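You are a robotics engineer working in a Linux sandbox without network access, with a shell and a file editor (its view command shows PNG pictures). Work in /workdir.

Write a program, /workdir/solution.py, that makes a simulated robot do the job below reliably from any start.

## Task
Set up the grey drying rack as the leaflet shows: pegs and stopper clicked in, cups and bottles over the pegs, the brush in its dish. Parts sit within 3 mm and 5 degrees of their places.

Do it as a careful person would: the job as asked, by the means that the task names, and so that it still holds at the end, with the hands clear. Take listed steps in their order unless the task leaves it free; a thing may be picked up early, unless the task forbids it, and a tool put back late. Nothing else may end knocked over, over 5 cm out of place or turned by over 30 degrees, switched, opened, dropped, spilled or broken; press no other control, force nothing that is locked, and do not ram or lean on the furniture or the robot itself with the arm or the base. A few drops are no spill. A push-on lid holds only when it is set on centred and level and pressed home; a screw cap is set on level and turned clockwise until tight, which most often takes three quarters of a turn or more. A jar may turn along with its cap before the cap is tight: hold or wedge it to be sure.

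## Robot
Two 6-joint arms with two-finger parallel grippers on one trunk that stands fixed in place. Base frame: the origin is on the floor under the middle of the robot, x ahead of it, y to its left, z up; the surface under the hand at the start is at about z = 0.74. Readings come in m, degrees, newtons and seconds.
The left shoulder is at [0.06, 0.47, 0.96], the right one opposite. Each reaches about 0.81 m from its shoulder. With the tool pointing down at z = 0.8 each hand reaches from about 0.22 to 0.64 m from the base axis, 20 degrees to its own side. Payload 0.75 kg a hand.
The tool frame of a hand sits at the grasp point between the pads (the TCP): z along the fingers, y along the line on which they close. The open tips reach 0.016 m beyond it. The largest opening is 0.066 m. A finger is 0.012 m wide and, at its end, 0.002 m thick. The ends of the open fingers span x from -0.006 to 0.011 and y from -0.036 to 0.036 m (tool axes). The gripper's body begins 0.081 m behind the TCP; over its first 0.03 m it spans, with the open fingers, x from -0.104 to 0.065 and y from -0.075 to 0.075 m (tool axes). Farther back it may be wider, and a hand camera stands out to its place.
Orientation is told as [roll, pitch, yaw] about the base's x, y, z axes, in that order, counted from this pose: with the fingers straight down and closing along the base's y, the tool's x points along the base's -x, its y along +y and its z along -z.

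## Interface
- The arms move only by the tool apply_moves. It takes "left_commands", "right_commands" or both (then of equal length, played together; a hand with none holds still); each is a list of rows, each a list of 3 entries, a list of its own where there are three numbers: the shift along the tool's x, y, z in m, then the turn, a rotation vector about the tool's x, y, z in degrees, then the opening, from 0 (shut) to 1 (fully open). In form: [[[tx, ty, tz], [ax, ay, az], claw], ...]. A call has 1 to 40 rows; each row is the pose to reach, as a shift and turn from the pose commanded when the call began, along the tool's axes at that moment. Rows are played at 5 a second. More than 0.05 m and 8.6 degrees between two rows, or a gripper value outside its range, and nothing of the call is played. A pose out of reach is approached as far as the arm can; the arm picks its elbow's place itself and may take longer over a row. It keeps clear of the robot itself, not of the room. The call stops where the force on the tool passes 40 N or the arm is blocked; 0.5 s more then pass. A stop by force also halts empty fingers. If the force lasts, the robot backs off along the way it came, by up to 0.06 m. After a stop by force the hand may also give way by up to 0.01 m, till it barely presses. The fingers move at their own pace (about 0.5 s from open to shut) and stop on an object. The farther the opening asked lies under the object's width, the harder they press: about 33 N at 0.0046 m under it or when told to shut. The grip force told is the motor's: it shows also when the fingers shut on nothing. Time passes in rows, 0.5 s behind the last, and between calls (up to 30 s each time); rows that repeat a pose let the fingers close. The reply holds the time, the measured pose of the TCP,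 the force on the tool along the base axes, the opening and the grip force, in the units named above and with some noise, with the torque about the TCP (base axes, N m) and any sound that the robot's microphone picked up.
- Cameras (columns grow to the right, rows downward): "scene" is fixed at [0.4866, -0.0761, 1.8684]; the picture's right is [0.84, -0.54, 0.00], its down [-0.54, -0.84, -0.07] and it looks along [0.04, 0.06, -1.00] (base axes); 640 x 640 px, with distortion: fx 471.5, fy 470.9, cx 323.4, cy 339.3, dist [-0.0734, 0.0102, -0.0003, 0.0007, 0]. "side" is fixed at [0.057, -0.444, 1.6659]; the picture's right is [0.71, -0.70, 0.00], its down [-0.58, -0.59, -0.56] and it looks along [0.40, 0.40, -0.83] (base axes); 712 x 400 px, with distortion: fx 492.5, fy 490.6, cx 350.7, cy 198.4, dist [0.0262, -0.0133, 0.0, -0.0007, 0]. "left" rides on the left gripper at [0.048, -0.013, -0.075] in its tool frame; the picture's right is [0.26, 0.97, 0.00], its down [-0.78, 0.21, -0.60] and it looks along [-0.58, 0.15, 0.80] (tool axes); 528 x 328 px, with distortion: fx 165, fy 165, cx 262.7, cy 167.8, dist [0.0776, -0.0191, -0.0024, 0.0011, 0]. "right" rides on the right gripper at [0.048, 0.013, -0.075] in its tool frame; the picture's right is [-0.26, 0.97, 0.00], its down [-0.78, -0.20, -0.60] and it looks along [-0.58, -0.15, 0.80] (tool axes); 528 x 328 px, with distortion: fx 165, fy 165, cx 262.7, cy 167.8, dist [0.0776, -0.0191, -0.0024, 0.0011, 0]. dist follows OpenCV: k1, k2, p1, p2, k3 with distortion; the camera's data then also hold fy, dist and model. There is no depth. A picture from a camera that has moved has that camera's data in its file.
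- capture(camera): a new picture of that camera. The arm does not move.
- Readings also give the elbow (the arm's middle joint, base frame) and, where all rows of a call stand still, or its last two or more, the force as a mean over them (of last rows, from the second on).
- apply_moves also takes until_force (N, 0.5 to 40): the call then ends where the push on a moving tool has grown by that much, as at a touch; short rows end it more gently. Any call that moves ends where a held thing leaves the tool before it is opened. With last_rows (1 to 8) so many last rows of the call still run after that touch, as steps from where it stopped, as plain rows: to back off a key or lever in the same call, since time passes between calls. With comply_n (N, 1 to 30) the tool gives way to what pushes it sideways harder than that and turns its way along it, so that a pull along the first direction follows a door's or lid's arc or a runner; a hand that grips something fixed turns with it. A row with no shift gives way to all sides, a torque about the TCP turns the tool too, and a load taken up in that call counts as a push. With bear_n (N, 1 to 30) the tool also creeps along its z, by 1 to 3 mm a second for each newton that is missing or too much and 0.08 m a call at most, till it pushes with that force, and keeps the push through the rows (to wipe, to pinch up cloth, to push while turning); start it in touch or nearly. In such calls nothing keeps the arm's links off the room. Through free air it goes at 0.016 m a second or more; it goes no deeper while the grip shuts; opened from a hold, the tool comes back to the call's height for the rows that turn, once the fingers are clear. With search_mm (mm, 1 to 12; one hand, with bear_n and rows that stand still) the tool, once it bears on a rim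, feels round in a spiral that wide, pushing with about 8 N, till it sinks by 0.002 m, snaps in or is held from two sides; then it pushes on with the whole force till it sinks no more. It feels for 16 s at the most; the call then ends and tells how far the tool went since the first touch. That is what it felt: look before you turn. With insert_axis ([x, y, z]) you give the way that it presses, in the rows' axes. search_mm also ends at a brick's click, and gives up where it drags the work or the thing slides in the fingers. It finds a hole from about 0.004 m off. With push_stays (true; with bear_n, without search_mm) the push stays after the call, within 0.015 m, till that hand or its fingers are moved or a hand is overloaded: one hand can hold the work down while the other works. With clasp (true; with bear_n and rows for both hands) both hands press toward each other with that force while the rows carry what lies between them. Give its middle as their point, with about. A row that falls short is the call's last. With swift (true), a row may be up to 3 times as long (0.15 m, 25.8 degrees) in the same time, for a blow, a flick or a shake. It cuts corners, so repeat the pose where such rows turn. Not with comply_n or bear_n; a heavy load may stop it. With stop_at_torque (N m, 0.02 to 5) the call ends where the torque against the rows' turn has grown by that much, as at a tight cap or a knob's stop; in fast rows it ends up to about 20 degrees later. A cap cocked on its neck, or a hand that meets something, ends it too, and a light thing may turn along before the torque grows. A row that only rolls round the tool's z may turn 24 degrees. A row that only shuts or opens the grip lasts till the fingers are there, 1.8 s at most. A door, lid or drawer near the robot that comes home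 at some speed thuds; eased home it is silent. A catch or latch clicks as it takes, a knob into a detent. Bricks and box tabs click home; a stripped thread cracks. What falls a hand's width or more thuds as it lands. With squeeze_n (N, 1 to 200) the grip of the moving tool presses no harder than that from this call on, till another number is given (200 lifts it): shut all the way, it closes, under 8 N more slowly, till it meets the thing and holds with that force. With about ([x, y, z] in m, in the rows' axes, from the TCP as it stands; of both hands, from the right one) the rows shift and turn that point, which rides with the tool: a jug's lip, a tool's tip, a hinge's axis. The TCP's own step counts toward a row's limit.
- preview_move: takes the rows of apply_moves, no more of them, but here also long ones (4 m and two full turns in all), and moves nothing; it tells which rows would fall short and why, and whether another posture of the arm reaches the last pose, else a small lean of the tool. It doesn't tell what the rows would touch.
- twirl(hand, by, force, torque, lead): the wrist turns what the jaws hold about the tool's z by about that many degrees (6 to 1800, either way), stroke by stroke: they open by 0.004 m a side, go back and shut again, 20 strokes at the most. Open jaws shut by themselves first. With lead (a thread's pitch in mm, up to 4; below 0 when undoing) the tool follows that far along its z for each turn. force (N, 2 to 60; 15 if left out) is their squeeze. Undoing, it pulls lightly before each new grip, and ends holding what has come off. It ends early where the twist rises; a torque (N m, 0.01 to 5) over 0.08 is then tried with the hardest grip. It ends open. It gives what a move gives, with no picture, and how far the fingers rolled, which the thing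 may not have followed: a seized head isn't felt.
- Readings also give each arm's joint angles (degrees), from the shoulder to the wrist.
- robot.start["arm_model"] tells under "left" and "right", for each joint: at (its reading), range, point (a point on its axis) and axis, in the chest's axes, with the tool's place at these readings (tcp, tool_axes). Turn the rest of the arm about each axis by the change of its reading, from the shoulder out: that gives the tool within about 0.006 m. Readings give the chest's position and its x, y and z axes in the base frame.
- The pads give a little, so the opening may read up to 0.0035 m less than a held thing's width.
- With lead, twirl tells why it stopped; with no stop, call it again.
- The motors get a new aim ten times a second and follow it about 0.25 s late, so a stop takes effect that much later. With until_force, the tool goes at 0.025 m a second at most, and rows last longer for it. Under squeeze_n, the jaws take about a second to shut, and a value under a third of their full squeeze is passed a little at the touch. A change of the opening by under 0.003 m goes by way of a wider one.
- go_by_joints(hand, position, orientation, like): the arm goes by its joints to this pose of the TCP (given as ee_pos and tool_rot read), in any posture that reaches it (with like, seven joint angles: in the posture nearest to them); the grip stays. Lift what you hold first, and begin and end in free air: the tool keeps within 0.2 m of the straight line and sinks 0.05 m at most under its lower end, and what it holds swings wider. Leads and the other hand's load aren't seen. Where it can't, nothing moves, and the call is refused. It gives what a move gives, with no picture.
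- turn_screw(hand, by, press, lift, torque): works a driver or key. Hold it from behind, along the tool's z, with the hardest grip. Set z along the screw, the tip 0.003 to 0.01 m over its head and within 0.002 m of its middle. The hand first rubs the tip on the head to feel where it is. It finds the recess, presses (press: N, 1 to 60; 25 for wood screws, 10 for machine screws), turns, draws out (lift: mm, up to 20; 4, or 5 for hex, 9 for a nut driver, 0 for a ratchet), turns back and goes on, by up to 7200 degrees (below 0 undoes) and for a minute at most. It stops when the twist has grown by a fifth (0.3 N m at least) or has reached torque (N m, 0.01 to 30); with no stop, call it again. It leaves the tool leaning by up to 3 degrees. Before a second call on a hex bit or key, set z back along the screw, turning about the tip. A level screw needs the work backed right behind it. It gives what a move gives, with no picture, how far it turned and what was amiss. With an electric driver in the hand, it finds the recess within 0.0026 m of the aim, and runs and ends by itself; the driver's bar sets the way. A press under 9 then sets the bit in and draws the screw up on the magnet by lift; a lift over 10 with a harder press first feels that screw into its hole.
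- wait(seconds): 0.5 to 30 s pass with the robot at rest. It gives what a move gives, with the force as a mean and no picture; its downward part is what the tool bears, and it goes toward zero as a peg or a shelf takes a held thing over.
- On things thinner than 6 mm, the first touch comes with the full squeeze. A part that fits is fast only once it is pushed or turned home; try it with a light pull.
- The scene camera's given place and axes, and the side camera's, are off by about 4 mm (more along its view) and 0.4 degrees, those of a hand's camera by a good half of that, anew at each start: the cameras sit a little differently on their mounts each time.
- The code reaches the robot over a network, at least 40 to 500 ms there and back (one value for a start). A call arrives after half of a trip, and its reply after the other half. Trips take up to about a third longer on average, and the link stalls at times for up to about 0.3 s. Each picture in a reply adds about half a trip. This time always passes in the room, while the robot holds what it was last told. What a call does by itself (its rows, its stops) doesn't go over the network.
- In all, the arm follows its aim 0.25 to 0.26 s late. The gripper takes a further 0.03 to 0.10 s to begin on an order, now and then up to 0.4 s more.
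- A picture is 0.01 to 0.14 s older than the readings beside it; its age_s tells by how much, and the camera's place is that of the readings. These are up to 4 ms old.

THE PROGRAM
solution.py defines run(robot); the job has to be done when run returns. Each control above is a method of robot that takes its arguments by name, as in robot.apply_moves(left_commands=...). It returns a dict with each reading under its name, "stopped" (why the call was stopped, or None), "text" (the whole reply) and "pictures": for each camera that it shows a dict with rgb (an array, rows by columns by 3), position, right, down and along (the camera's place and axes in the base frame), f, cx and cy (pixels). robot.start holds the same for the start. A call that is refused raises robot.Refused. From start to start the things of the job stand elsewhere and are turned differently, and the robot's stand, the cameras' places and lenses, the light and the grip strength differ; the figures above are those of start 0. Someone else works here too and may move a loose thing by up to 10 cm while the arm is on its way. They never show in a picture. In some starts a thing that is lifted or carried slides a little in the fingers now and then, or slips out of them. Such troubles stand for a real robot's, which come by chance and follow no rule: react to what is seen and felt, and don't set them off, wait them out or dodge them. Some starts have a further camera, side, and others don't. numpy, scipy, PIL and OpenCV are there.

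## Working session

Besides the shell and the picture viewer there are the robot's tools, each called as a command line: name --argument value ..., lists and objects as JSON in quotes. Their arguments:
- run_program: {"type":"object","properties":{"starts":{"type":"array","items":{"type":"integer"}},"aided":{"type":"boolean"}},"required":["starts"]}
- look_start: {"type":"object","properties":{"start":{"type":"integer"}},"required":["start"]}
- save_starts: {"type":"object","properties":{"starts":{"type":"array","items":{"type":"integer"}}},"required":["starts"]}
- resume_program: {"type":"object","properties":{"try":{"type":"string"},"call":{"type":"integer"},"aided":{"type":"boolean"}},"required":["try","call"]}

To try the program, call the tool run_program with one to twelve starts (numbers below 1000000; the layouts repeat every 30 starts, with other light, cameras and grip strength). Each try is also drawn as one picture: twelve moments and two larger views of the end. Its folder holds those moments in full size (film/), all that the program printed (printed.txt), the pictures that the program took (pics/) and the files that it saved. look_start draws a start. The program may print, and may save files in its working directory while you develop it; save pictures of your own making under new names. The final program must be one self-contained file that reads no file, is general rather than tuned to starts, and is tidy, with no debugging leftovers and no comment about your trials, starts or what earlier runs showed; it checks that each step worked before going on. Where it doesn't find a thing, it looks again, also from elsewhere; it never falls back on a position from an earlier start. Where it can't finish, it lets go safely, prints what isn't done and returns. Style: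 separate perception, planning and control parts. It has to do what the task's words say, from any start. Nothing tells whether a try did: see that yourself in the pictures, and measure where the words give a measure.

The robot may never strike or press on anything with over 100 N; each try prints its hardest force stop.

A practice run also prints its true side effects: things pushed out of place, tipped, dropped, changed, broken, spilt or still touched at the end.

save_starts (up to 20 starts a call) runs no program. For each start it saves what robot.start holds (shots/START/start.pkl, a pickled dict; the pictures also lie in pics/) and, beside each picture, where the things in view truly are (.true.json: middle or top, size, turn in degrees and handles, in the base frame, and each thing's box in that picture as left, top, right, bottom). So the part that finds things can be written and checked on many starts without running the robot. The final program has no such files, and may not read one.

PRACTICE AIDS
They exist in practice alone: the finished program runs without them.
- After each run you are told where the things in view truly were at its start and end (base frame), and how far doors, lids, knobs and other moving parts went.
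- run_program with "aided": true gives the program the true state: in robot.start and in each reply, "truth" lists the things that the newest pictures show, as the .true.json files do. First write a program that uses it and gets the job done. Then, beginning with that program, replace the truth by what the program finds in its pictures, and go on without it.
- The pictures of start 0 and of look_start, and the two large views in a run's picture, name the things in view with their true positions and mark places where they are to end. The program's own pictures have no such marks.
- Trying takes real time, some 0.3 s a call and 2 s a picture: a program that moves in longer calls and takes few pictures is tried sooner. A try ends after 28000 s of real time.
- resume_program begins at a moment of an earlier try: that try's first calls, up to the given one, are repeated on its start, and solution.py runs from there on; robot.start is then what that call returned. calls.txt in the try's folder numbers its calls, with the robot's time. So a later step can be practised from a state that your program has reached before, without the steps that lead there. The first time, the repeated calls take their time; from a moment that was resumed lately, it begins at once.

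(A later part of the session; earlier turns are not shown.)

```bash
cd /workdir; cat src/20_vision.py src/22_things.py
```

```text
# ----------------------------------------------------------------------------
# Perception: pictures, outlines and model fitting
# ----------------------------------------------------------------------------

class View:
    """A picture together with its lens and the camera's pose (x right, y down, z along)."""

    def __init__(self, picture, pose=None, gains=(1.0, 1.0, 1.0)):
        self.rgb = np.asarray(picture["rgb"], np.float32) * np.asarray(gains, np.float32)
        self.height, self.width = self.rgb.shape[:2]
        self.focal = np.array([picture["f"], picture.get("fy", picture["f"])], float)
        self.centre = np.array([picture["cx"], picture["cy"]], float)
        self.dist = np.array(picture.get("dist", np.zeros(5)), float)
        self.pose = pose or stated_pose(picture)
        self.blind = np.zeros((self.height, self.width), np.uint8)
        self.likenesses = {}

    def likeness(self, colour):
        """How well each pixel falls within a colour's ranges, from 0 to 1."""
        if colour not in self.likenesses:
            hsv = cv2.cvtColor(cv2.GaussianBlur(self.rgb, (0, 0), 0.6) / 255, cv2.COLOR_RGB2HSV)
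            hue, saturation, value = np.moveaxis(hsv, -1, 0)
            first, last, palest, deepest, darkest = colour
            room = [((last - first) / 2 - np.abs(wrap(hue - (first + last) / 2))) / 4,
                    (saturation - palest) / 0.08, (deepest - saturation) / 0.08, (value - darkest) / 0.12]
            self.likenesses[colour] = np.clip(np.minimum.reduce(room) + 0.5, 0, 1).astype(np.float32)
        return self.likenesses[colour]

    def project(self, points, pose=None):
        pose = pose or self.pose
        local = (np.asarray(points, float) - pose.p) @ pose.R
        xy = local[..., :2] / np.maximum(local[..., 2:], 1e-3)
        radius = np.maximum(np.linalg.norm(xy, axis=-1, keepdims=True), 1e-9)
        x, y = np.moveaxis(xy * np.minimum(1.0, 1.9 / radius), -1, 0)   # the lens model holds up to here
        k1, k2, p1, p2, k3 = self.dist
        r2 = x * x + y * y
        gain = 1 + r2 * (k1 + r2 * (k2 + r2 * k3))
        bent = np.stack([x * gain + 2 * p1 * x * y + p2 * (r2 + 2 * x * x),
                         y * gain + 2 * p2 * x * y + p1 * (r2 + 2 * y * y)], -1)
        return bent * np.clip(radius / 1.9, 1.0, 8.0) * self.focal + self.centre

    def rays(self, pixels):
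        K = np.array([[self.focal[0], 0, self.centre[0]], [0, self.focal[1], self.centre[1]], [0, 0, 1]])
        flat = cv2.undistortPointsIter(np.asarray(pixels, float).reshape(-1, 1, 2), K, self.dist,
                                       None, None, (3, 30, 1e-8)).reshape(-1, 2)
        return unit(np.c_[flat, np.ones(len(flat))] @ self.pose.R.T)

    def on_plane(self, pixels, z):
        rays = self.rays(pixels)
        return self.pose.p + rays * ((z - self.pose.p[2]) / rays[:, 2:])

    def depth(self, points):
        return (np.asarray(points, float) - self.pose.p) @ self.pose.axis

    def inside(self, pixels, margin=2):
        return np.all((pixels >= margin) & (pixels <= [self.width - 1 - margin, self.height - 1 - margin]), -1)

    def lookup(self, image, pixels):
        index = np.clip(np.rint(pixels).astype(int), 0, [self.width - 1, self.height - 1])
        return image[index[..., 1], index[..., 0]]

    def sample(self, pixels):
        """Colours at a two-dimensional array of pixels."""
        pixels = pixels.astype(np.float32)
        return cv2.remap(self.rgb, pixels[..., 0], pixels[..., 1], cv2.INTER_LINEAR,
                         borderMode=cv2.BORDER_REPLICATE)

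    def fill(self, image, points, value):
        """Paint the convex hull of some points into an image."""
        if self.depth(points).max() > 0.005:
            hull = cv2.convexHull(np.rint(self.project(points) * 16).astype(np.int32))
            cv2.fillConvexPoly(image, hull, value, shift=4)


def stated_pose(picture):
    axes = np.array([picture["right"], picture["down"], picture["along"]], float).T
    return Pose(picture["position"], Rotation.from_matrix(axes).as_matrix())


def circle(radius, z, count=24):
    angle = np.linspace(0, 2 * np.pi, count, endpoint=False)
    return np.c_[radius * np.cos(angle), radius * np.sin(angle), np.full(count, z)]


def draw_solid(view, image, shape, pose, value):
    rings = [pose.apply(circle(r, z)) for r, z in shape.profile]
    for lower, upper in zip(rings, rings[1:]):
        view.fill(image, np.vstack([lower, upper]), value)


def solid_outline(view, shape, pose, spacing=2.5):
    """Points of a turned solid that lie on its outline, and their outward normals, in its own frame."""
    eye = pose.inverse().apply(view.pose.p)
    away, facing = np.hypot(eye[0], eye[1]), np.arctan2(eye[1], eye[0])
    pitch = spacing * max(view.depth(pose.p + pose.axis * shape.height / 2), 0.05) / view.focal[0]
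    profile = np.vstack([[0, shape.profile[0, 1]], shape.profile, [0, shape.profile[-1, 1]]])
    along = np.diff(profile, axis=0)
    faces = unit(np.c_[along[:, 1], -along[:, 0]])
    points, normals = [], []
    for (r, z), below, above in zip(profile[1:-1], faces, faces[1:]):
        if below[0] * above[1] - below[1] * above[0] <= 0:
            continue
        angle = np.linspace(0, 2 * np.pi, max(12, int(2 * np.pi * r / pitch)), endpoint=False)
        seen = [face[0] * (away * np.cos(angle) - r) + face[1] * (eye[2] - z) for face in (below, above)]
        edge = seen[0] * seen[1] < 0
        normal = unit(np.outer(np.abs(seen[1][edge]), below) + np.outer(np.abs(seen[0][edge]), above))
        points.append(np.c_[np.full(edge.sum(), r), angle[edge], np.full(edge.sum(), z)])
        normals.append(normal)
    for (r, z), step, face in zip(profile, along, faces):
        if abs(face[0]) < 1e-6 or away < 1e-6:
            continue
        cosine = (r - face[1] * (eye[2] - z) / face[0]) / away
        if abs(cosine) < 1:
            count = max(1, int(np.hypot(*step) / pitch))
            share = (np.arange(count) + 0.5) / count
            for angle in (np.arccos(cosine), -np.arccos(cosine)):
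                points.append(np.c_[r + share * step[0], np.full(count, angle), z + share * step[1]])
                normals.append(np.tile(face, (count, 1)))
    (r, angle, z), normals = np.vstack(points).T, np.vstack(normals)
    c, s = np.cos(angle + facing), np.sin(angle + facing)
    return np.c_[r * c, r * s, z], np.c_[normals[:, 0] * c, normals[:, 0] * s, normals[:, 1]]


class Marks:
    """Model points (in a body's frame) where the picture should show an edge, or a dark line of some width."""

    def __init__(self, view, pose, points, normals, contrast, line=0.0, weight=1.0):
        self.points, self.contrast, self.line, self.weight = points, np.array(contrast, np.float32), line, weight
        world, outward = pose.apply(points), normals @ pose.R.T
        self.pixels = view.project(world)
        along = unit(np.cross(world - view.pose.p, outward))
        tangent = unit(view.project(world + 1e-4 * along) - self.pixels)
        across = np.c_[-tangent[:, 1], tangent[:, 0]]
        scale = np.sum(across * (view.project(world + 1e-4 * outward) - self.pixels), 1) / 1e-4
        self.across = across * np.sign(scale)[:, None]
        self.flank = np.clip(np.abs(scale) * line + 3, 4, 12).astype(int)
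        self.keep((view.depth(world) > 0.02) & view.inside(self.pixels, 3) & (view.lookup(view.blind, self.pixels) == 0))

    def keep(self, chosen):
        self.points, self.pixels = self.points[chosen], self.pixels[chosen]
        self.across, self.flank = self.across[chosen], self.flank[chosen]
        return self

    def __len__(self):
        return len(self.points)

    def response(self, view, reach):
        """How well each place across each mark looks like it, in half-pixel steps up to reach."""
        margin = int(self.flank.max()) if self.line else 2
        steps = np.arange(-2 * reach - margin, 2 * reach + margin + 1) * 0.5
        line = self.pixels[:, None] + steps[None, :, None] * self.across[:, None]
        side = np.c_[-self.across[:, 1], self.across[:, 0]][:, None]
        tone = (view.sample(line - side) + view.sample(line) + view.sample(line + side)) @ self.contrast.T / 3
        if not self.line:
            return ((tone[:, :-4] + tone[:, 1:-3] - tone[:, 3:-1] - tone[:, 4:]) / 2).max(2)
        row, middle, flank = np.arange(len(tone))[:, None], margin + np.arange(4 * reach + 1), self.flank[:, None]
        left, right = tone[row, middle - flank], tone[row, middle + flank]
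        core = (tone[row, middle - flank // 3] + tone[row, middle] + tone[row, middle + flank // 3]) / 3
        return ((left + right) / 2 - core - 0.4 * np.abs(left - right)).max(2)

    def measure(self, view, reach):
        """Offset of the best match across each mark, and how far it can be trusted (0 to 1)."""
        score = self.response(view, reach)
        steps = (np.arange(score.shape[1]) - 2 * reach) * 0.5
        peak = np.zeros_like(score, bool)
        peak[:, 1:-1] = (score[:, 1:-1] >= score[:, :-2]) & (score[:, 1:-1] > score[:, 2:])
        rating = np.where(peak, np.sqrt(np.maximum(score, 0)) * np.exp(-0.5 * (steps / reach) ** 2), 0)
        best = np.clip(rating.argmax(1), 1, score.shape[1] - 2)
        row = np.arange(len(score))
        left, top, right = score[row, best - 1], score[row, best], score[row, best + 1]
        fine = 0.5 * (left - right) / np.minimum(left - 2 * top + right, -1e-6)
        floor = 1.5 if self.line else 4.0
        trust = np.clip(top / floor - 1, 0, 3) / 3 * (rating[row, best] > 0)
        return steps[best] + 0.5 * np.clip(fine, -1, 1), trust


def solid_marks(view, shape, pose, cover=None, seat=None):
    """Marks on the visible outline of a solid; seat is its pose within a larger body at pose."""
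    place = pose if seat is None else pose @ seat
    points, normals = solid_outline(view, shape, place)
    if seat is not None:
        points, normals = seat.apply(points), normals @ seat.R.T
    marks = Marks(view, pose, points, normals, shape.contrast)
    own = np.zeros_like(view.blind)
    draw_solid(view, own, shape, place, 1)
    marks.keep(view.lookup(own, marks.pixels + 1.8 * marks.across) == 0)
    if cover is not None:
        marks.keep(view.lookup(cover, marks.pixels) == 0)
    return marks


def cover_of(view, things, grow=2):
    """Mask of what the (shape, pose) pairs hide."""
    image = np.zeros_like(view.blind)
    for shape, pose in things:
        if view.depth(pose.p + pose.axis * shape.height / 2) > 0.02:
            draw_solid(view, image, shape, pose, 1)
    return cv2.dilate(image, np.ones((2 * grow + 1, 2 * grow + 1), np.uint8))


def best_shift(view, groups, reach):
    """The shift in the picture, up to reach pixels, that lays most marks on fitting edges."""
    grid = np.arange(-reach, reach + 1.0)
    shifts = np.stack(np.meshgrid(grid, grid), -1).reshape(-1, 2)
    shifts = shifts[np.hypot(*shifts.T) <= reach]
    total = np.zeros(len(shifts))
    for marks in groups:
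        if len(marks) and not marks.line:
            score = np.sqrt(np.clip(marks.response(view, reach), 0, 40))
            index = np.rint(2 * (marks.across @ shifts.T + reach)).astype(int)
            total += marks.weight * np.take_along_axis(score, index, 1).sum(0)
    return shifts[np.argmax(total * (1 - 0.1 * np.sum(shifts ** 2, 1) / reach ** 2))]


class Fit:
    """A fitted pose, with the share of its marks that the picture confirms and its information matrix."""

    def __init__(self, pose, support=0.0, count=0, information=None):
        self.pose, self.support, self.count = pose, support, count
        self.information = np.zeros((6, 6)) if information is None else information

    def good(self, support=0.5, count=12):
        return self.support >= support and self.count >= count


def fit_pose(view, marks_at, prior, spread, search=0, reaches=(4, 3, 2, 2), begin=None):
    """Move a body from its prior pose until its marks lie on the picture's edges.

    marks_at(pose) lists its marks, spread holds the prior's six standard deviations, and
    search is how many pixels far to look for it first."""
    pose = begin or prior
    stiffness = np.diag(1.0 / np.asarray(spread, float) ** 2)

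    def jacobian(world):
        here = view.project(world)
        moves = [np.tile(e, (len(world), 1)) for e in np.eye(3)] + [np.cross(e, world - pose.p) for e in np.eye(3)]
        return here, np.stack([(view.project(world + 1e-5 * m) - here) / 1e-5 for m in moves], -1)

    if search:
        groups = [m for m in marks_at(pose) if len(m)]
        if not groups:
            return Fit(pose)
        shift = best_shift(view, groups, search)
        J = jacobian(pose.apply(np.vstack([m.points for m in groups])))[1].mean(0)
        pose = pose.nudged(np.linalg.solve(25 * J.T @ J + stiffness, 25 * J.T @ shift))
    for reach in reaches:
        groups = [m for m in marks_at(pose) if len(m)]
        if sum(map(len, groups)) < 6:
            return Fit(pose)
        offset, trust = (np.concatenate(x) for x in zip(*[m.measure(view, reach) for m in groups]))
        points, across = np.vstack([m.points for m in groups]), np.vstack([m.across for m in groups])
        found = np.vstack([m.pixels for m in groups]) + offset[:, None] * across
        weight = trust * np.concatenate([np.full(len(m), m.weight) for m in groups])
        for scale in (reach / 2, reach / 3, reach / 4):
            here, J = jacobian(pose.apply(points))
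            miss = np.sum((found - here) * across, 1)
            J = np.einsum("ni,nij->nj", across, J)
            w = weight / (1 + (miss / scale) ** 2) ** 2 / EDGE_NOISE ** 2
            information = J.T @ (w[:, None] * J)
            pose = pose.nudged(np.linalg.solve(information + stiffness,
                                               J.T @ (w * miss) + stiffness @ pose.step_to(prior)))
    hits = (np.abs(miss) < 1.0) & (trust > 0.15)
    return Fit(pose, float(hits.mean()), int(hits.sum()), information)
def finger_sides(gap):
    return [(np.array([1, sign, 1]), np.array([0, sign * gap / 2, 0])) for sign in (-1, 1)]


def blind_fingers(view, tool, gap):
    """Mark the part of a hand's picture that its own fingers hide."""
    for flip, shift in finger_sides(gap):
        for hull in FINGER_HULLS:
            view.fill(view.blind, tool.apply(hull * flip + shift), 1)
    view.blind = cv2.dilate(view.blind, np.ones((5, 5), np.uint8))


def finger_marks(view, pose, gap):
    """Marks on the straight edges of the wide open fingers."""
    points, normals = [], []
    eye = pose.inverse().apply(view.pose.p)
    for flip, shift in finger_sides(gap):
        corners = FINGER_EDGE * flip + shift
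        for a, b, share in zip(corners, corners[1:], (np.linspace(0.1, 0.95, 20), np.linspace(0.3, 0.7, 3),
                                                      np.linspace(0.08, 0.8, 20))):
            normal = unit(np.cross(b - a, a - eye))
            normal *= np.sign(normal @ ((a + b) - (corners[0] + corners[3])))
            points.append(a + share[:, None] * (b - a))
            normals.append(np.tile(normal, (len(share), 1)))
    return [Marks(view, pose, np.vstack(points), np.vstack(normals), [DARK])]


def on_rack(xy, z=0.0):
    return Pose([xy[0], xy[1], z])


def rack_marks(view, pose, fixed, cover=None, ribs=True):
    """Marks of the rack; fixed lists the (shape, pose on the rack) of all that stands on it."""
    placed = sorted(((shape, pose @ seat, seat) for shape, seat in fixed),
                    key=lambda item: np.linalg.norm((item[1].p - view.pose.p)[:2]))
    cover = np.zeros_like(view.blind) if cover is None else cover.copy()
    groups, far = [], view.depth(pose.p) > 0.5
    for shape, place, seat in placed:
        if view.depth(place.p) > 0.03 and view.inside(view.project(place.p), -40):
            if shape in FIRM or far and shape is not DRAIN:
                groups.append(solid_marks(view, shape, pose, cover, seat))
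            cover |= cover_of(view, [(shape, place)])
    eye = pose.inverse().apply(view.pose.p)
    points, normals = [], []
    for across in (0, 1):
        for sign in (-1, 1):
            run = np.arange(-RACK_HALF[1 - across] + 0.015, RACK_HALF[1 - across] - 0.014, 0.008)
            side = np.zeros((len(run), 3))
            side[:, across], side[:, 1 - across] = sign * RACK_HALF[across], run
            side[:, 2] = -RACK_FLOOR if sign * eye[across] > RACK_HALF[across] else RACK_RIM
            points.append(side)
            normals.append(np.tile(sign * np.eye(3)[across], (len(run), 1)))
    lines = [Marks(view, pose, np.vstack(points), np.vstack(normals), [(-0.6, -0.4, 0.3)], weight=0.3)]
    if ribs:
        x, y = np.meshgrid(np.linspace(-0.105, 0.105, 22), RIB_PITCH * np.arange(-12, 13))
        points = np.c_[x.ravel(), y.ravel(), np.zeros(x.size)]
        points = points[np.linalg.norm(points[:, :2] - RING_AT, axis=1) > 0.04]
        marks = Marks(view, pose, points, np.tile([0.0, 1.0, 0.0], (len(points), 1)), [BRIGHT], line=RIB_WIDTH)
        beside = view.project(pose.apply(marks.points + [0, RIB_PITCH, 0])) - marks.pixels
        lines.append(marks.keep(np.sum(beside * marks.across, 1) > 6))
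    return groups + [marks.keep(view.lookup(cover, marks.pixels) == 0) for marks in lines]


def bright_spots(view, largest):
    """Pixels of small bright things, up to largest pixels across, on a dark ground."""
    grey = cv2.GaussianBlur(view.rgb.min(2), (0, 0), 0.8)
    ground = cv2.morphologyEx(grey, cv2.MORPH_OPEN, np.ones((largest, largest), np.uint8))
    mask = (grey > 1.35 * ground + 12) & (view.blind == 0)
    count, _, stats, centres = cv2.connectedComponentsWithStats(mask.astype(np.uint8))
    w, h, area = stats[1:, 2], stats[1:, 3], stats[1:, 4]
    return centres[1:][(area >= 4) & (area > 0.5 * w * h) & (np.maximum(w, h) < 2.3 * np.minimum(w, h))]


def aim_at_studs(view, studs):
    """The turn of a roughly known camera that lays the given studs on bright spots; None if none does."""
    spots = bright_spots(view, 25)
    if len(spots) < 4:
        return None
    seen, wanted = view.rays(spots), unit(studs - view.pose.p)
    pairs = np.argwhere(wanted @ seen.T > np.cos(np.radians(12)))
    best, best_score = None, 3.5
    for index, (i, a) in enumerate(pairs):
        for j, b in pairs[:index]:
            if i != j and a != b and abs(angle_between(wanted[i], wanted[j]) - angle_between(seen[a], seen[b])) < 2.5:
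                turn = Rotation.align_vectors(wanted[[i, j]], seen[[a, b]])[0]
                miss = np.linalg.norm(wanted[:, None] - turn.apply(seen), axis=2)
                score = np.exp(-(miss.min(1) / 0.035) ** 2).sum() - (turn.magnitude() / 0.2) ** 2
                if score > best_score:
                    near = miss.min(1) < 0.06
                    best, best_score = (studs[near], spots[miss.argmin(1)[near]]), score
    if best is None:
        return None
    spread = np.r_[0.02, 0.02, 0.01, 0.1, 0.1, 0.1]
    step = least_squares(lambda s: np.r_[(view.project(best[0], view.pose.nudged(s * spread)) - best[1]).ravel(), s],
                         np.zeros(6), loss="soft_l1").x
    return view.pose.nudged(step * spread)
```

```bash
cd /workdir; cat src/23_scene.py src/25_calib.py src/27_world.py src/30_plan.py
```

```text
def table_mask(view):
    """The part of a picture in which things on the table can appear."""
    mask = np.zeros_like(view.blind)
    x, y = np.meshgrid(TABLE[:, 0], np.linspace(*TABLE[:, 1], 9))
    view.fill(mask, np.array([[a, b, z] for a, b in zip(x.ravel(), y.ravel()) for z in (TABLE_Z, TABLE_Z + 0.05)]), 1)
    return mask


def blobs(view, shape):
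    """How much each pixel of the scene picture looks like the middle of this kind of thing."""
    size = max(shape.radius, 0.2 * shape.height) * view.focal[0] / view.depth([0.5, 0.0, TABLE_Z])
    if shape.colour is None:
        grey = cv2.GaussianBlur(view.rgb.min(2), (0, 0), 0.7)
        ground = cv2.morphologyEx(grey, cv2.MORPH_OPEN, np.ones((9, 9), np.uint8))
        likeness = np.clip((grey - ground) / (ground + 10) - 0.1, 0, 0.8) * 2
    else:
        likeness = view.likeness(shape.colour)
    likeness = likeness * (view.blind == 0)
    return cv2.GaussianBlur(likeness, (0, 0), 0.55 * size) - cv2.GaussianBlur(likeness, (0, 0), 1.3 * size)


def agreement(view, shape, pose, cover=None):
    """By how much a thing's colour fills its silhouette more than the surroundings, and the share in sight."""
    body = np.zeros_like(view.blind)
    draw_solid(view, body, shape, pose, 1)
    clear = view.blind == 0 if cover is None else (view.blind == 0) & (cover == 0)
    width = 2 * int(2 + np.sqrt(body.sum()) / 12) + 1
    near = cv2.dilate(body, np.ones((3, 3), np.uint8))
    inner, outer = (body > 0) & clear, (cv2.dilate(near, np.ones((width, width), np.uint8)) > near) & clear
    if inner.sum() < 12 or outer.sum() < 6:
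        return 0.0, 0.0
    likeness = view.likeness(shape.colour)
    return float(likeness[inner].mean() - likeness[outer].mean()), float(inner.sum() / body.sum())


def fit_standing(view, shape, guess, doubt, search, cover=None):
    """Fit an upright thing whose place on the table is known to within doubt."""
    return fit_pose(view, lambda pose: [solid_marks(view, shape, pose, cover)], guess,
                    [doubt, doubt, 0.0005, 1e-4, 1e-4, 1e-4], search)


def candidates(view, shape, count):
    """Pixels of the scene picture where things of this kind may be, the likeliest first."""
    score = blobs(view, shape) * table_mask(view)
    rows, columns = np.nonzero((score == cv2.dilate(score, np.ones((9, 9), np.uint8))) & (score > 0.06))
    order = np.argsort(-score[rows, columns])[:count]
    return np.c_[columns, rows][order].astype(float)


def find_standing(view, shape, count, cover, ground_at):
    """Upright things of one kind in the scene picture, as (rating, pose) pairs."""
    found = []
    for pixel in candidates(view, shape, 2 * count + 4):
        if view.lookup(cover, pixel):
            continue
        xy = view.on_plane(pixel, TRAY_Z + shape.height / 2)[0, :2]
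        fit = fit_standing(view, shape, Pose([*xy, ground_at(xy)]), 0.02, 7, cover)
        filled, in_sight = agreement(view, shape, fit.pose, cover)
        if in_sight > 0.6 and filled > 0.25 and fit.support > 0.45:
            found.append((filled + fit.support, fit.pose))
    return found


def find_rack(view, fixed):
    """The rack's pose in the scene picture, from the pattern of what stands on it; None if it is not there."""
    step, margin = 0.003, 60
    xs, ys = np.arange(0.27, 0.66, step), np.arange(-0.2, 0.2, step)
    x, y = np.meshgrid(xs[0] + step * np.arange(-margin, len(xs) + margin),
                       ys[0] + step * np.arange(-margin, len(ys) + margin), indexing="ij")
    fixed = [(shape, seat) for shape, seat in fixed if shape is not DRAIN]
    maps = {}
    for shape, seat in fixed:
        if shape not in maps:
            z = TABLE_Z + RACK_FLOOR + seat.p[2] + 0.6 * shape.height
            pixels = view.project(np.stack([x, y, np.full_like(x, z)], -1))
            maps[shape] = np.clip(view.lookup(cv2.dilate(blobs(view, shape), None), pixels) / 0.3, -0.2, 1)
    best, place = 0.0, None
    for yaw in np.arange(-36, 37, 2.0):
        total = np.zeros((len(xs), len(ys)))
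        for shape, seat in fixed:
            i, j = margin + np.rint((rot_z(yaw) @ seat.p)[:2] / step).astype(int)
            total += maps[shape][i:i + len(xs), j:j + len(ys)]
        i, j = np.unravel_index(total.argmax(), total.shape)
        if total[i, j] > best:
            best, place = total[i, j], Pose([xs[i], ys[j], TABLE_Z + RACK_FLOOR], rot_z(yaw))
    return place if best > 0.4 * len(fixed) else None


def fit_rack(view, guess, fixed, doubt, search, cover=None, ribs=True):
    """Fit the rack, lying flat, whose place is known to within doubt."""
    spread = [doubt, doubt, 0.001, 0.003, 0.003, 6 * doubt]
    fit = fit_pose(view, lambda pose: rack_marks(view, pose, fixed, cover, False), guess, spread, search, (4, 3))
    return fit_pose(view, lambda pose: rack_marks(view, pose, fixed, cover, ribs), guess, spread, 0, (3, 2, 2), fit.pose)


def grey_balance(view, rack):
    """The gains that give the bare rack's floor its true colour."""
    x, y = np.meshgrid(np.linspace(-0.11, 0.11, 30), np.linspace(-0.15, 0.15, 40))
    pixels = view.project(rack.apply(np.stack([x, y, np.zeros_like(x)], -1)))
    return RACK_GREY / np.median(view.sample(pixels)[view.inside(pixels) & (view.lookup(view.blind, pixels) == 0)], 0)


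def blind_arm(view, chain, q):
    """Mark what an arm hides from a fixed camera."""
    ball = np.vstack([circle(0.05, z, 8) for z in (-0.03, 0.03)])
    tool, joints = chain.forward(q)[0], chain.joint_places(q)
    for a, b in ((joints[1], joints[2]), (joints[2], joints[4]), (joints[4], tool.p - 0.1 * tool.axis)):
        view.fill(view.blind, np.vstack([a + ball, b + ball]), 1)
    for low, high in HAND_BOXES + [((-0.025, -0.06, -0.08), (0.025, 0.06, 0.016))]:
        view.fill(view.blind, tool.apply(box_corners(np.array(low) - 0.012, np.array(high) + 0.012)), 1)
class Calibration:
    """Where an arm's tool and camera truly are, given what its motors read.

    The unknowns are the joints' zeros, their give under the arm's weight, the place of the
    base and the turn of the camera on its mount. Each sighting of a known body refines them."""

    SPREAD = np.r_[np.radians([1.5, 1.0, 1.0, 2.5, 2.5, 2.5]), 0.02, 0.04, 0.1, 0.1,
                   0.010, 0.010, 0.002, np.radians([0.3, 0.3, 0.3])]
    PLAY = np.r_[0.0006, 0.0006, 0.0006, np.radians([0.15, 0.15, 0.15])]

    def __init__(self, chain, mount):
        self.chain, self.stated_mount, self.mount = chain, mount, mount
        self.values = np.zeros(len(self.SPREAD))
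        self.sightings = []

    def _load(self, q):
        tool, J = self.chain.forward(q)
        return J.T @ np.r_[-UP, np.cross(-0.1 * tool.axis, -UP)]

    def _solve(self, q, load):
        """True tool pose, true camera pose, and the Jacobian of the joints."""
        give = np.r_[0, self.values[6:10], 0] * load
        tool, J = self.chain.forward(q + self.values[:6] + give)
        tool = tool.shifted(self.values[10:13])
        return tool, (tool @ self.mount) @ Pose(R=rot(self.values[13:])), J

    def tool(self, q):
        return self._solve(q, self._load(q))[0]

    def camera(self, q):
        return self._solve(q, self._load(q))[1]

    def joints_for(self, goal, seed):
        """The readings at which the tool is truly at goal."""
        q = self.chain.inverse(goal.shifted(-self.values[10:13]), seed) - self.values[:6]
        return q - np.r_[0, self.values[6:10], 0] * self._load(q)

    def learn(self, q, camera, fit, truth, doubt):
        """Take in a fit, made from the given camera pose, of a body that is within doubt of truth."""
        blur = np.diag(np.asarray(doubt, float) ** 2)
        lever = fit.pose.p - camera.p
        carry = np.block([[np.eye(3), np.cross(lever, np.eye(3))], [np.zeros((3, 3)), np.eye(3)]])
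        blur += carry @ np.diag(self.PLAY ** 2) @ carry.T
        weight = fit.information @ np.linalg.inv(np.eye(6) + blur @ fit.information)
        self.sightings.append((q, self._load(q), camera.inverse() @ fit.pose, truth, weight))
        for _ in range(2):
            normal = np.diag(self.SPREAD ** -2.0)
            pull = -normal @ self.values
            for q, load, seen, truth, weight in self.sightings:
                tool, camera, J = self._solve(q, load)
                body = camera @ seen
                J = np.vstack([J[:3] + np.cross(J[3:].T, body.p - tool.p).T, J[3:]])
                turn = np.vstack([np.cross(camera.R.T, body.p - camera.p).T, camera.R])
                A = np.c_[J, (J * load)[:, 1:5], np.eye(6)[:, :3], turn]
                miss = body.step_to(truth)
                damping = 1 / (1 + (miss @ weight @ miss / 40) ** 2) if len(self.sightings) > 3 else 1.0
                normal += damping * A.T @ weight @ A
                pull += damping * A.T @ weight @ miss
            self.values += np.linalg.solve(normal, pull)
class Thing:
    """A loose part, where it was last seen."""

    def __init__(self, shape, pose):
        self.shape, self.pose = shape, pose


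class World:
    """What is known of the table: the rack, what is on it, and the parts still loose."""

    def __init__(self):
        self.rack = None
        self.fitted = []
        self.loose = []

    def on_rack(self):
        """The (shape, pose on the rack) of all that can be seen standing on it."""
        layers = [(STUD, on_rack(xy)) for xy in STUDS] + [(DRAIN, on_rack(DRAIN_AT))] + self.fitted
        return [(shape, seat) for k, (shape, seat) in enumerate(layers)
                if not any(np.linalg.norm((seat.p - other.p)[:2]) < 0.01 and above.radius > shape.radius
                           for above, other in layers[k + 1:])]

    def loose_things(self, but=None):
        return [(thing.shape, thing.pose) for thing in self.loose if thing is not but]

    def obstacles(self, but=None):
        return [(shape, self.rack @ seat) for shape, seat in self.on_rack()] + self.loose_things(but)

    def ground_at(self, xy):
        if np.all(np.abs(self.rack.inverse().apply([*xy, 0])[:2]) < RACK_HALF):
            return TABLE_Z + RACK_FLOOR
        return TRAY_Z if xy[0] > 0.39 and abs(xy[1]) > 0.19 else TABLE_Z

    def survey(self, view):
        """Find the loose parts afresh in a scene picture; those that the arms hide are kept."""
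        wanted = [shape for shape, _ in LEAFLET]
        for shape, _ in self.fitted:
            wanted.remove(shape)
        cover = cover_of(view, [(shape, self.rack @ seat) for shape, seat in self.fitted], 1)
        found = [(rating, Thing(shape, pose)) for shape in dict.fromkeys(wanted)
                 for rating, pose in find_standing(view, shape, wanted.count(shape), cover, self.ground_at)]
        found += [(1.3, thing) for thing in self.loose if agreement(view, thing.shape, thing.pose, cover)[1] < 0.7]
        self.loose = []
        for rating, thing in sorted(found, key=lambda item: -item[0]):
            if thing.shape in wanted and not any(
                    np.linalg.norm((thing.pose.p - other.pose.p)[:2]) < thing.shape.radius + other.shape.radius - 0.008
                    for other in self.loose):
                wanted.remove(thing.shape)
                self.loose.append(thing)
        return wanted


def nearer_than(view, pose, things):
    """Those of the things that may stand in front of a pose."""
    away = lambda p: np.linalg.norm((p.p - view.pose.p)[:2])
    return [(shape, other) for shape, other in things if away(other) < away(pose)]
# ----------------------------------------------------------------------------
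# Planning: grasps and paths that are within reach and clear of things
# ----------------------------------------------------------------------------

LONGEST_STRETCH = 0.594
EASY_STRETCH = 0.565


def edge_points(corners, spacing):
    """Points spread over the lines between all pairs of corners."""
    points = np.vstack([np.linspace(a, b, 2 + int(np.linalg.norm(b - a) / spacing))
                        for i, a in enumerate(corners) for b in corners[:i]])
    return points[np.unique(np.rint(points / spacing), axis=0, return_index=True)[1]]


FINGER_POINTS = np.vstack([edge_points(hull, 0.008) for hull in FINGER_HULLS] + FINGER_HULLS)
BODY_POINTS = np.vstack([np.vstack([edge_points(box_corners(*box), 0.014), box_corners(*box)]) for box in HAND_BOXES])


def hand_points(gap):
    return np.vstack([BODY_POINTS] + [FINGER_POINTS * flip + shift for flip, shift in finger_sides(gap)])


def solid_points(shape):
    heights = np.union1d(shape.profile[:, 1], np.arange(0, shape.height, 0.015))
    return np.vstack([circle(np.interp(z, *shape.profile.T[::-1]), z, 12) for z in heights])


def distance_to_things(points, things):
    """The least distance from some points to the (shape, pose) pairs; zero where they touch."""
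    least, low, high = 1.0, points.min(0), points.max(0)
    for shape, pose in things:
        middle = pose.p + pose.axis * shape.height / 2
        if np.linalg.norm(middle - np.clip(middle, low, high)) > np.hypot(shape.radius, shape.height / 2) + 0.04:
            continue
        local = pose.inverse().apply(points)
        r, z = np.hypot(local[:, :1], local[:, 1:2]), local[:, 2:]
        lower, upper = shape.profile[:-1], shape.profile[1:]
        beside = np.maximum(r - np.maximum(lower[:, 0], upper[:, 0]), 0)
        beyond = np.maximum(np.maximum(z - upper[:, 1], lower[:, 1] - z), 0)
        least = min(least, float(np.hypot(beside, beyond).min()))
    return least


def distance_to_room(points):
    """The least distance from some points to the robot's platform and the leaflet, less a margin."""
    x, y, z = points.T
    platform = np.maximum(x - PLATFORM_EDGE, z - PLATFORM_Z)
    leaflet = np.maximum((LEAFLET_FOOT + LEAFLET_SLOPE * (z - TABLE_Z) - x) * 0.86, np.abs(y) - 0.24)
    return float(min(platform.min(), leaflet.min())) - 0.008


def room_for(points, poses, things):
    """The least clearance of points that ride with the tool through some poses."""
    placed = [pose.apply(points) for pose in poses]
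    return min(min(distance_to_things(p, things), distance_to_room(p)) for p in placed)


def between(a, b, shares):
    step = a.step_to(b)
    return [a.nudged(share * step) for share in shares]


def along(waypoints, spacing=0.02):
    """Poses close together on the straight lines through some waypoints."""
    poses = []
    for a, b in zip(waypoints, waypoints[1:]):
        step = a.step_to(b)
        count = 1 + int((np.linalg.norm(step[:3]) + 0.1 * np.linalg.norm(step[3:])) / spacing)
        poses += between(a, b, np.arange(1, count + 1) / count)
    return poses


def backed_off(pose, distance):
    return pose.shifted(-distance * pose.axis)


def grasp_pose(shape, foot, azimuth, tilt):
    """The tool's pose for holding an upright thing whose foot is at the given point."""
    R = tool_axes(azimuth, tilt)
    return Pose(foot + shape.grip_height * UP - R @ [PAD_MIDDLE, 0, shape.grip_depth], R)


def stand_off(shape, tilt):
    """How far back from its grasp the fingertips are clear of a thing."""
    c, s = np.cos(np.radians(tilt)), np.sin(np.radians(tilt))
    over = (shape.height - shape.grip_height + 0.014) / c
    return 0.018 - shape.grip_depth + min(over, (shape.radius + 0.014) / max(s, 0.01))


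def best_azimuth(arm, shape, foot, tilt, lift, things):
    """The cheapest way for an arm to hold an upright thing at this tilt: (cost, azimuth), or None."""
    outward = heading(foot - arm.chain.shoulder)
    points, best = hand_points(FULL_GAP), None
    for turn in (0, -15, 15, -30, 30, -50, 50, -70, 70, -90, 90):
        cost = (turn / 45) ** 2
        if best and best[0] <= cost:
            break
        grasp = grasp_pose(shape, foot, outward + turn, tilt)
        poses = [grasp, backed_off(grasp, stand_off(shape, tilt) / 2), grasp.raised(lift)]
        stretch = max(map(arm.stretch, poses))
        if stretch > LONGEST_STRETCH or not arm.reaches(grasp):
            continue
        room = room_for(points, poses, things)
        if room > 0.003:
            cost += (max(stretch - EASY_STRETCH, 0) / 0.02) ** 2 + (max(0.016 - room, 0) / 0.006) ** 2
            if not best or cost < best[0]:
                best = (cost, outward + turn)
    return best


class Transfer:
    """How one arm takes an upright thing from one place to another."""

    def __init__(self, cost, arm, tilt, azimuths):
        self.cost, self.arm, self.tilt = cost, arm, tilt
        self.take_azimuth, self.put_azimuth = azimuths


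def plan_transfer(arms, shape, source, target, lift, things):
    """The cheapest Transfer between two foot points, or None; lift is how far it is lowered at the end."""
    best = None
    for arm in arms:
        for tilt in (20, 15, 25, 10, 30, 35, 0, 40, 45, 50, 55):
            cost = ((tilt - 18) / 20) ** 2
            if best and best.cost <= cost:
                continue
            put = best_azimuth(arm, shape, target, tilt, lift, things)
            take = put and best_azimuth(arm, shape, source, tilt, 0.05, things)
            if take and (not best or cost + put[0] + take[0] < best.cost):
                best = Transfer(cost + put[0] + take[0], arm, tilt, (take[1], put[1]))
    return best


def within_reach(arm, pose):
    """The pose, drawn towards the shoulder as far as its reach demands."""
    inward = unit((arm.chain.shoulder - pose.p) * [1, 1, 0])
    while arm.stretch(pose) > LONGEST_STRETCH + 0.002 and pose.p[2] < 1.3:
        pose = pose.shifted(0.002 * inward)
    return pose


def plan_route(arm, start, goal, points, lowest, things):
    """Waypoints from start to goal, up, across and down, no higher than clearance demands.

    points ride with the tool; none of them may cross below the height lowest."""
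    floor = lowest - min(pose.apply(points)[:, 2].min() - pose.p[2] for pose in between(start, goal, (0, 0.5, 1)))
    ends = min(room_for(points, [start, goal], things), 0.02)
    best, best_room = None, -1.0
    for height in floor + np.arange(0, 0.21, 0.015):
        over = [within_reach(arm, pose.raised(max(height - pose.p[2], 0))) for pose in (start, goal)]
        crossing = along(over)
        away = [pose for pose in crossing if min(np.linalg.norm(pose.p - end.p) for end in over) > 0.04]
        room = min(room_for(points, over + crossing, things) + 0.02 - ends, room_for(points, away, things) if away else 1)
        if room > best_room + 0.001:
            best, best_room = over + [goal], room
        if room > 0.018:
            break
    return best
```

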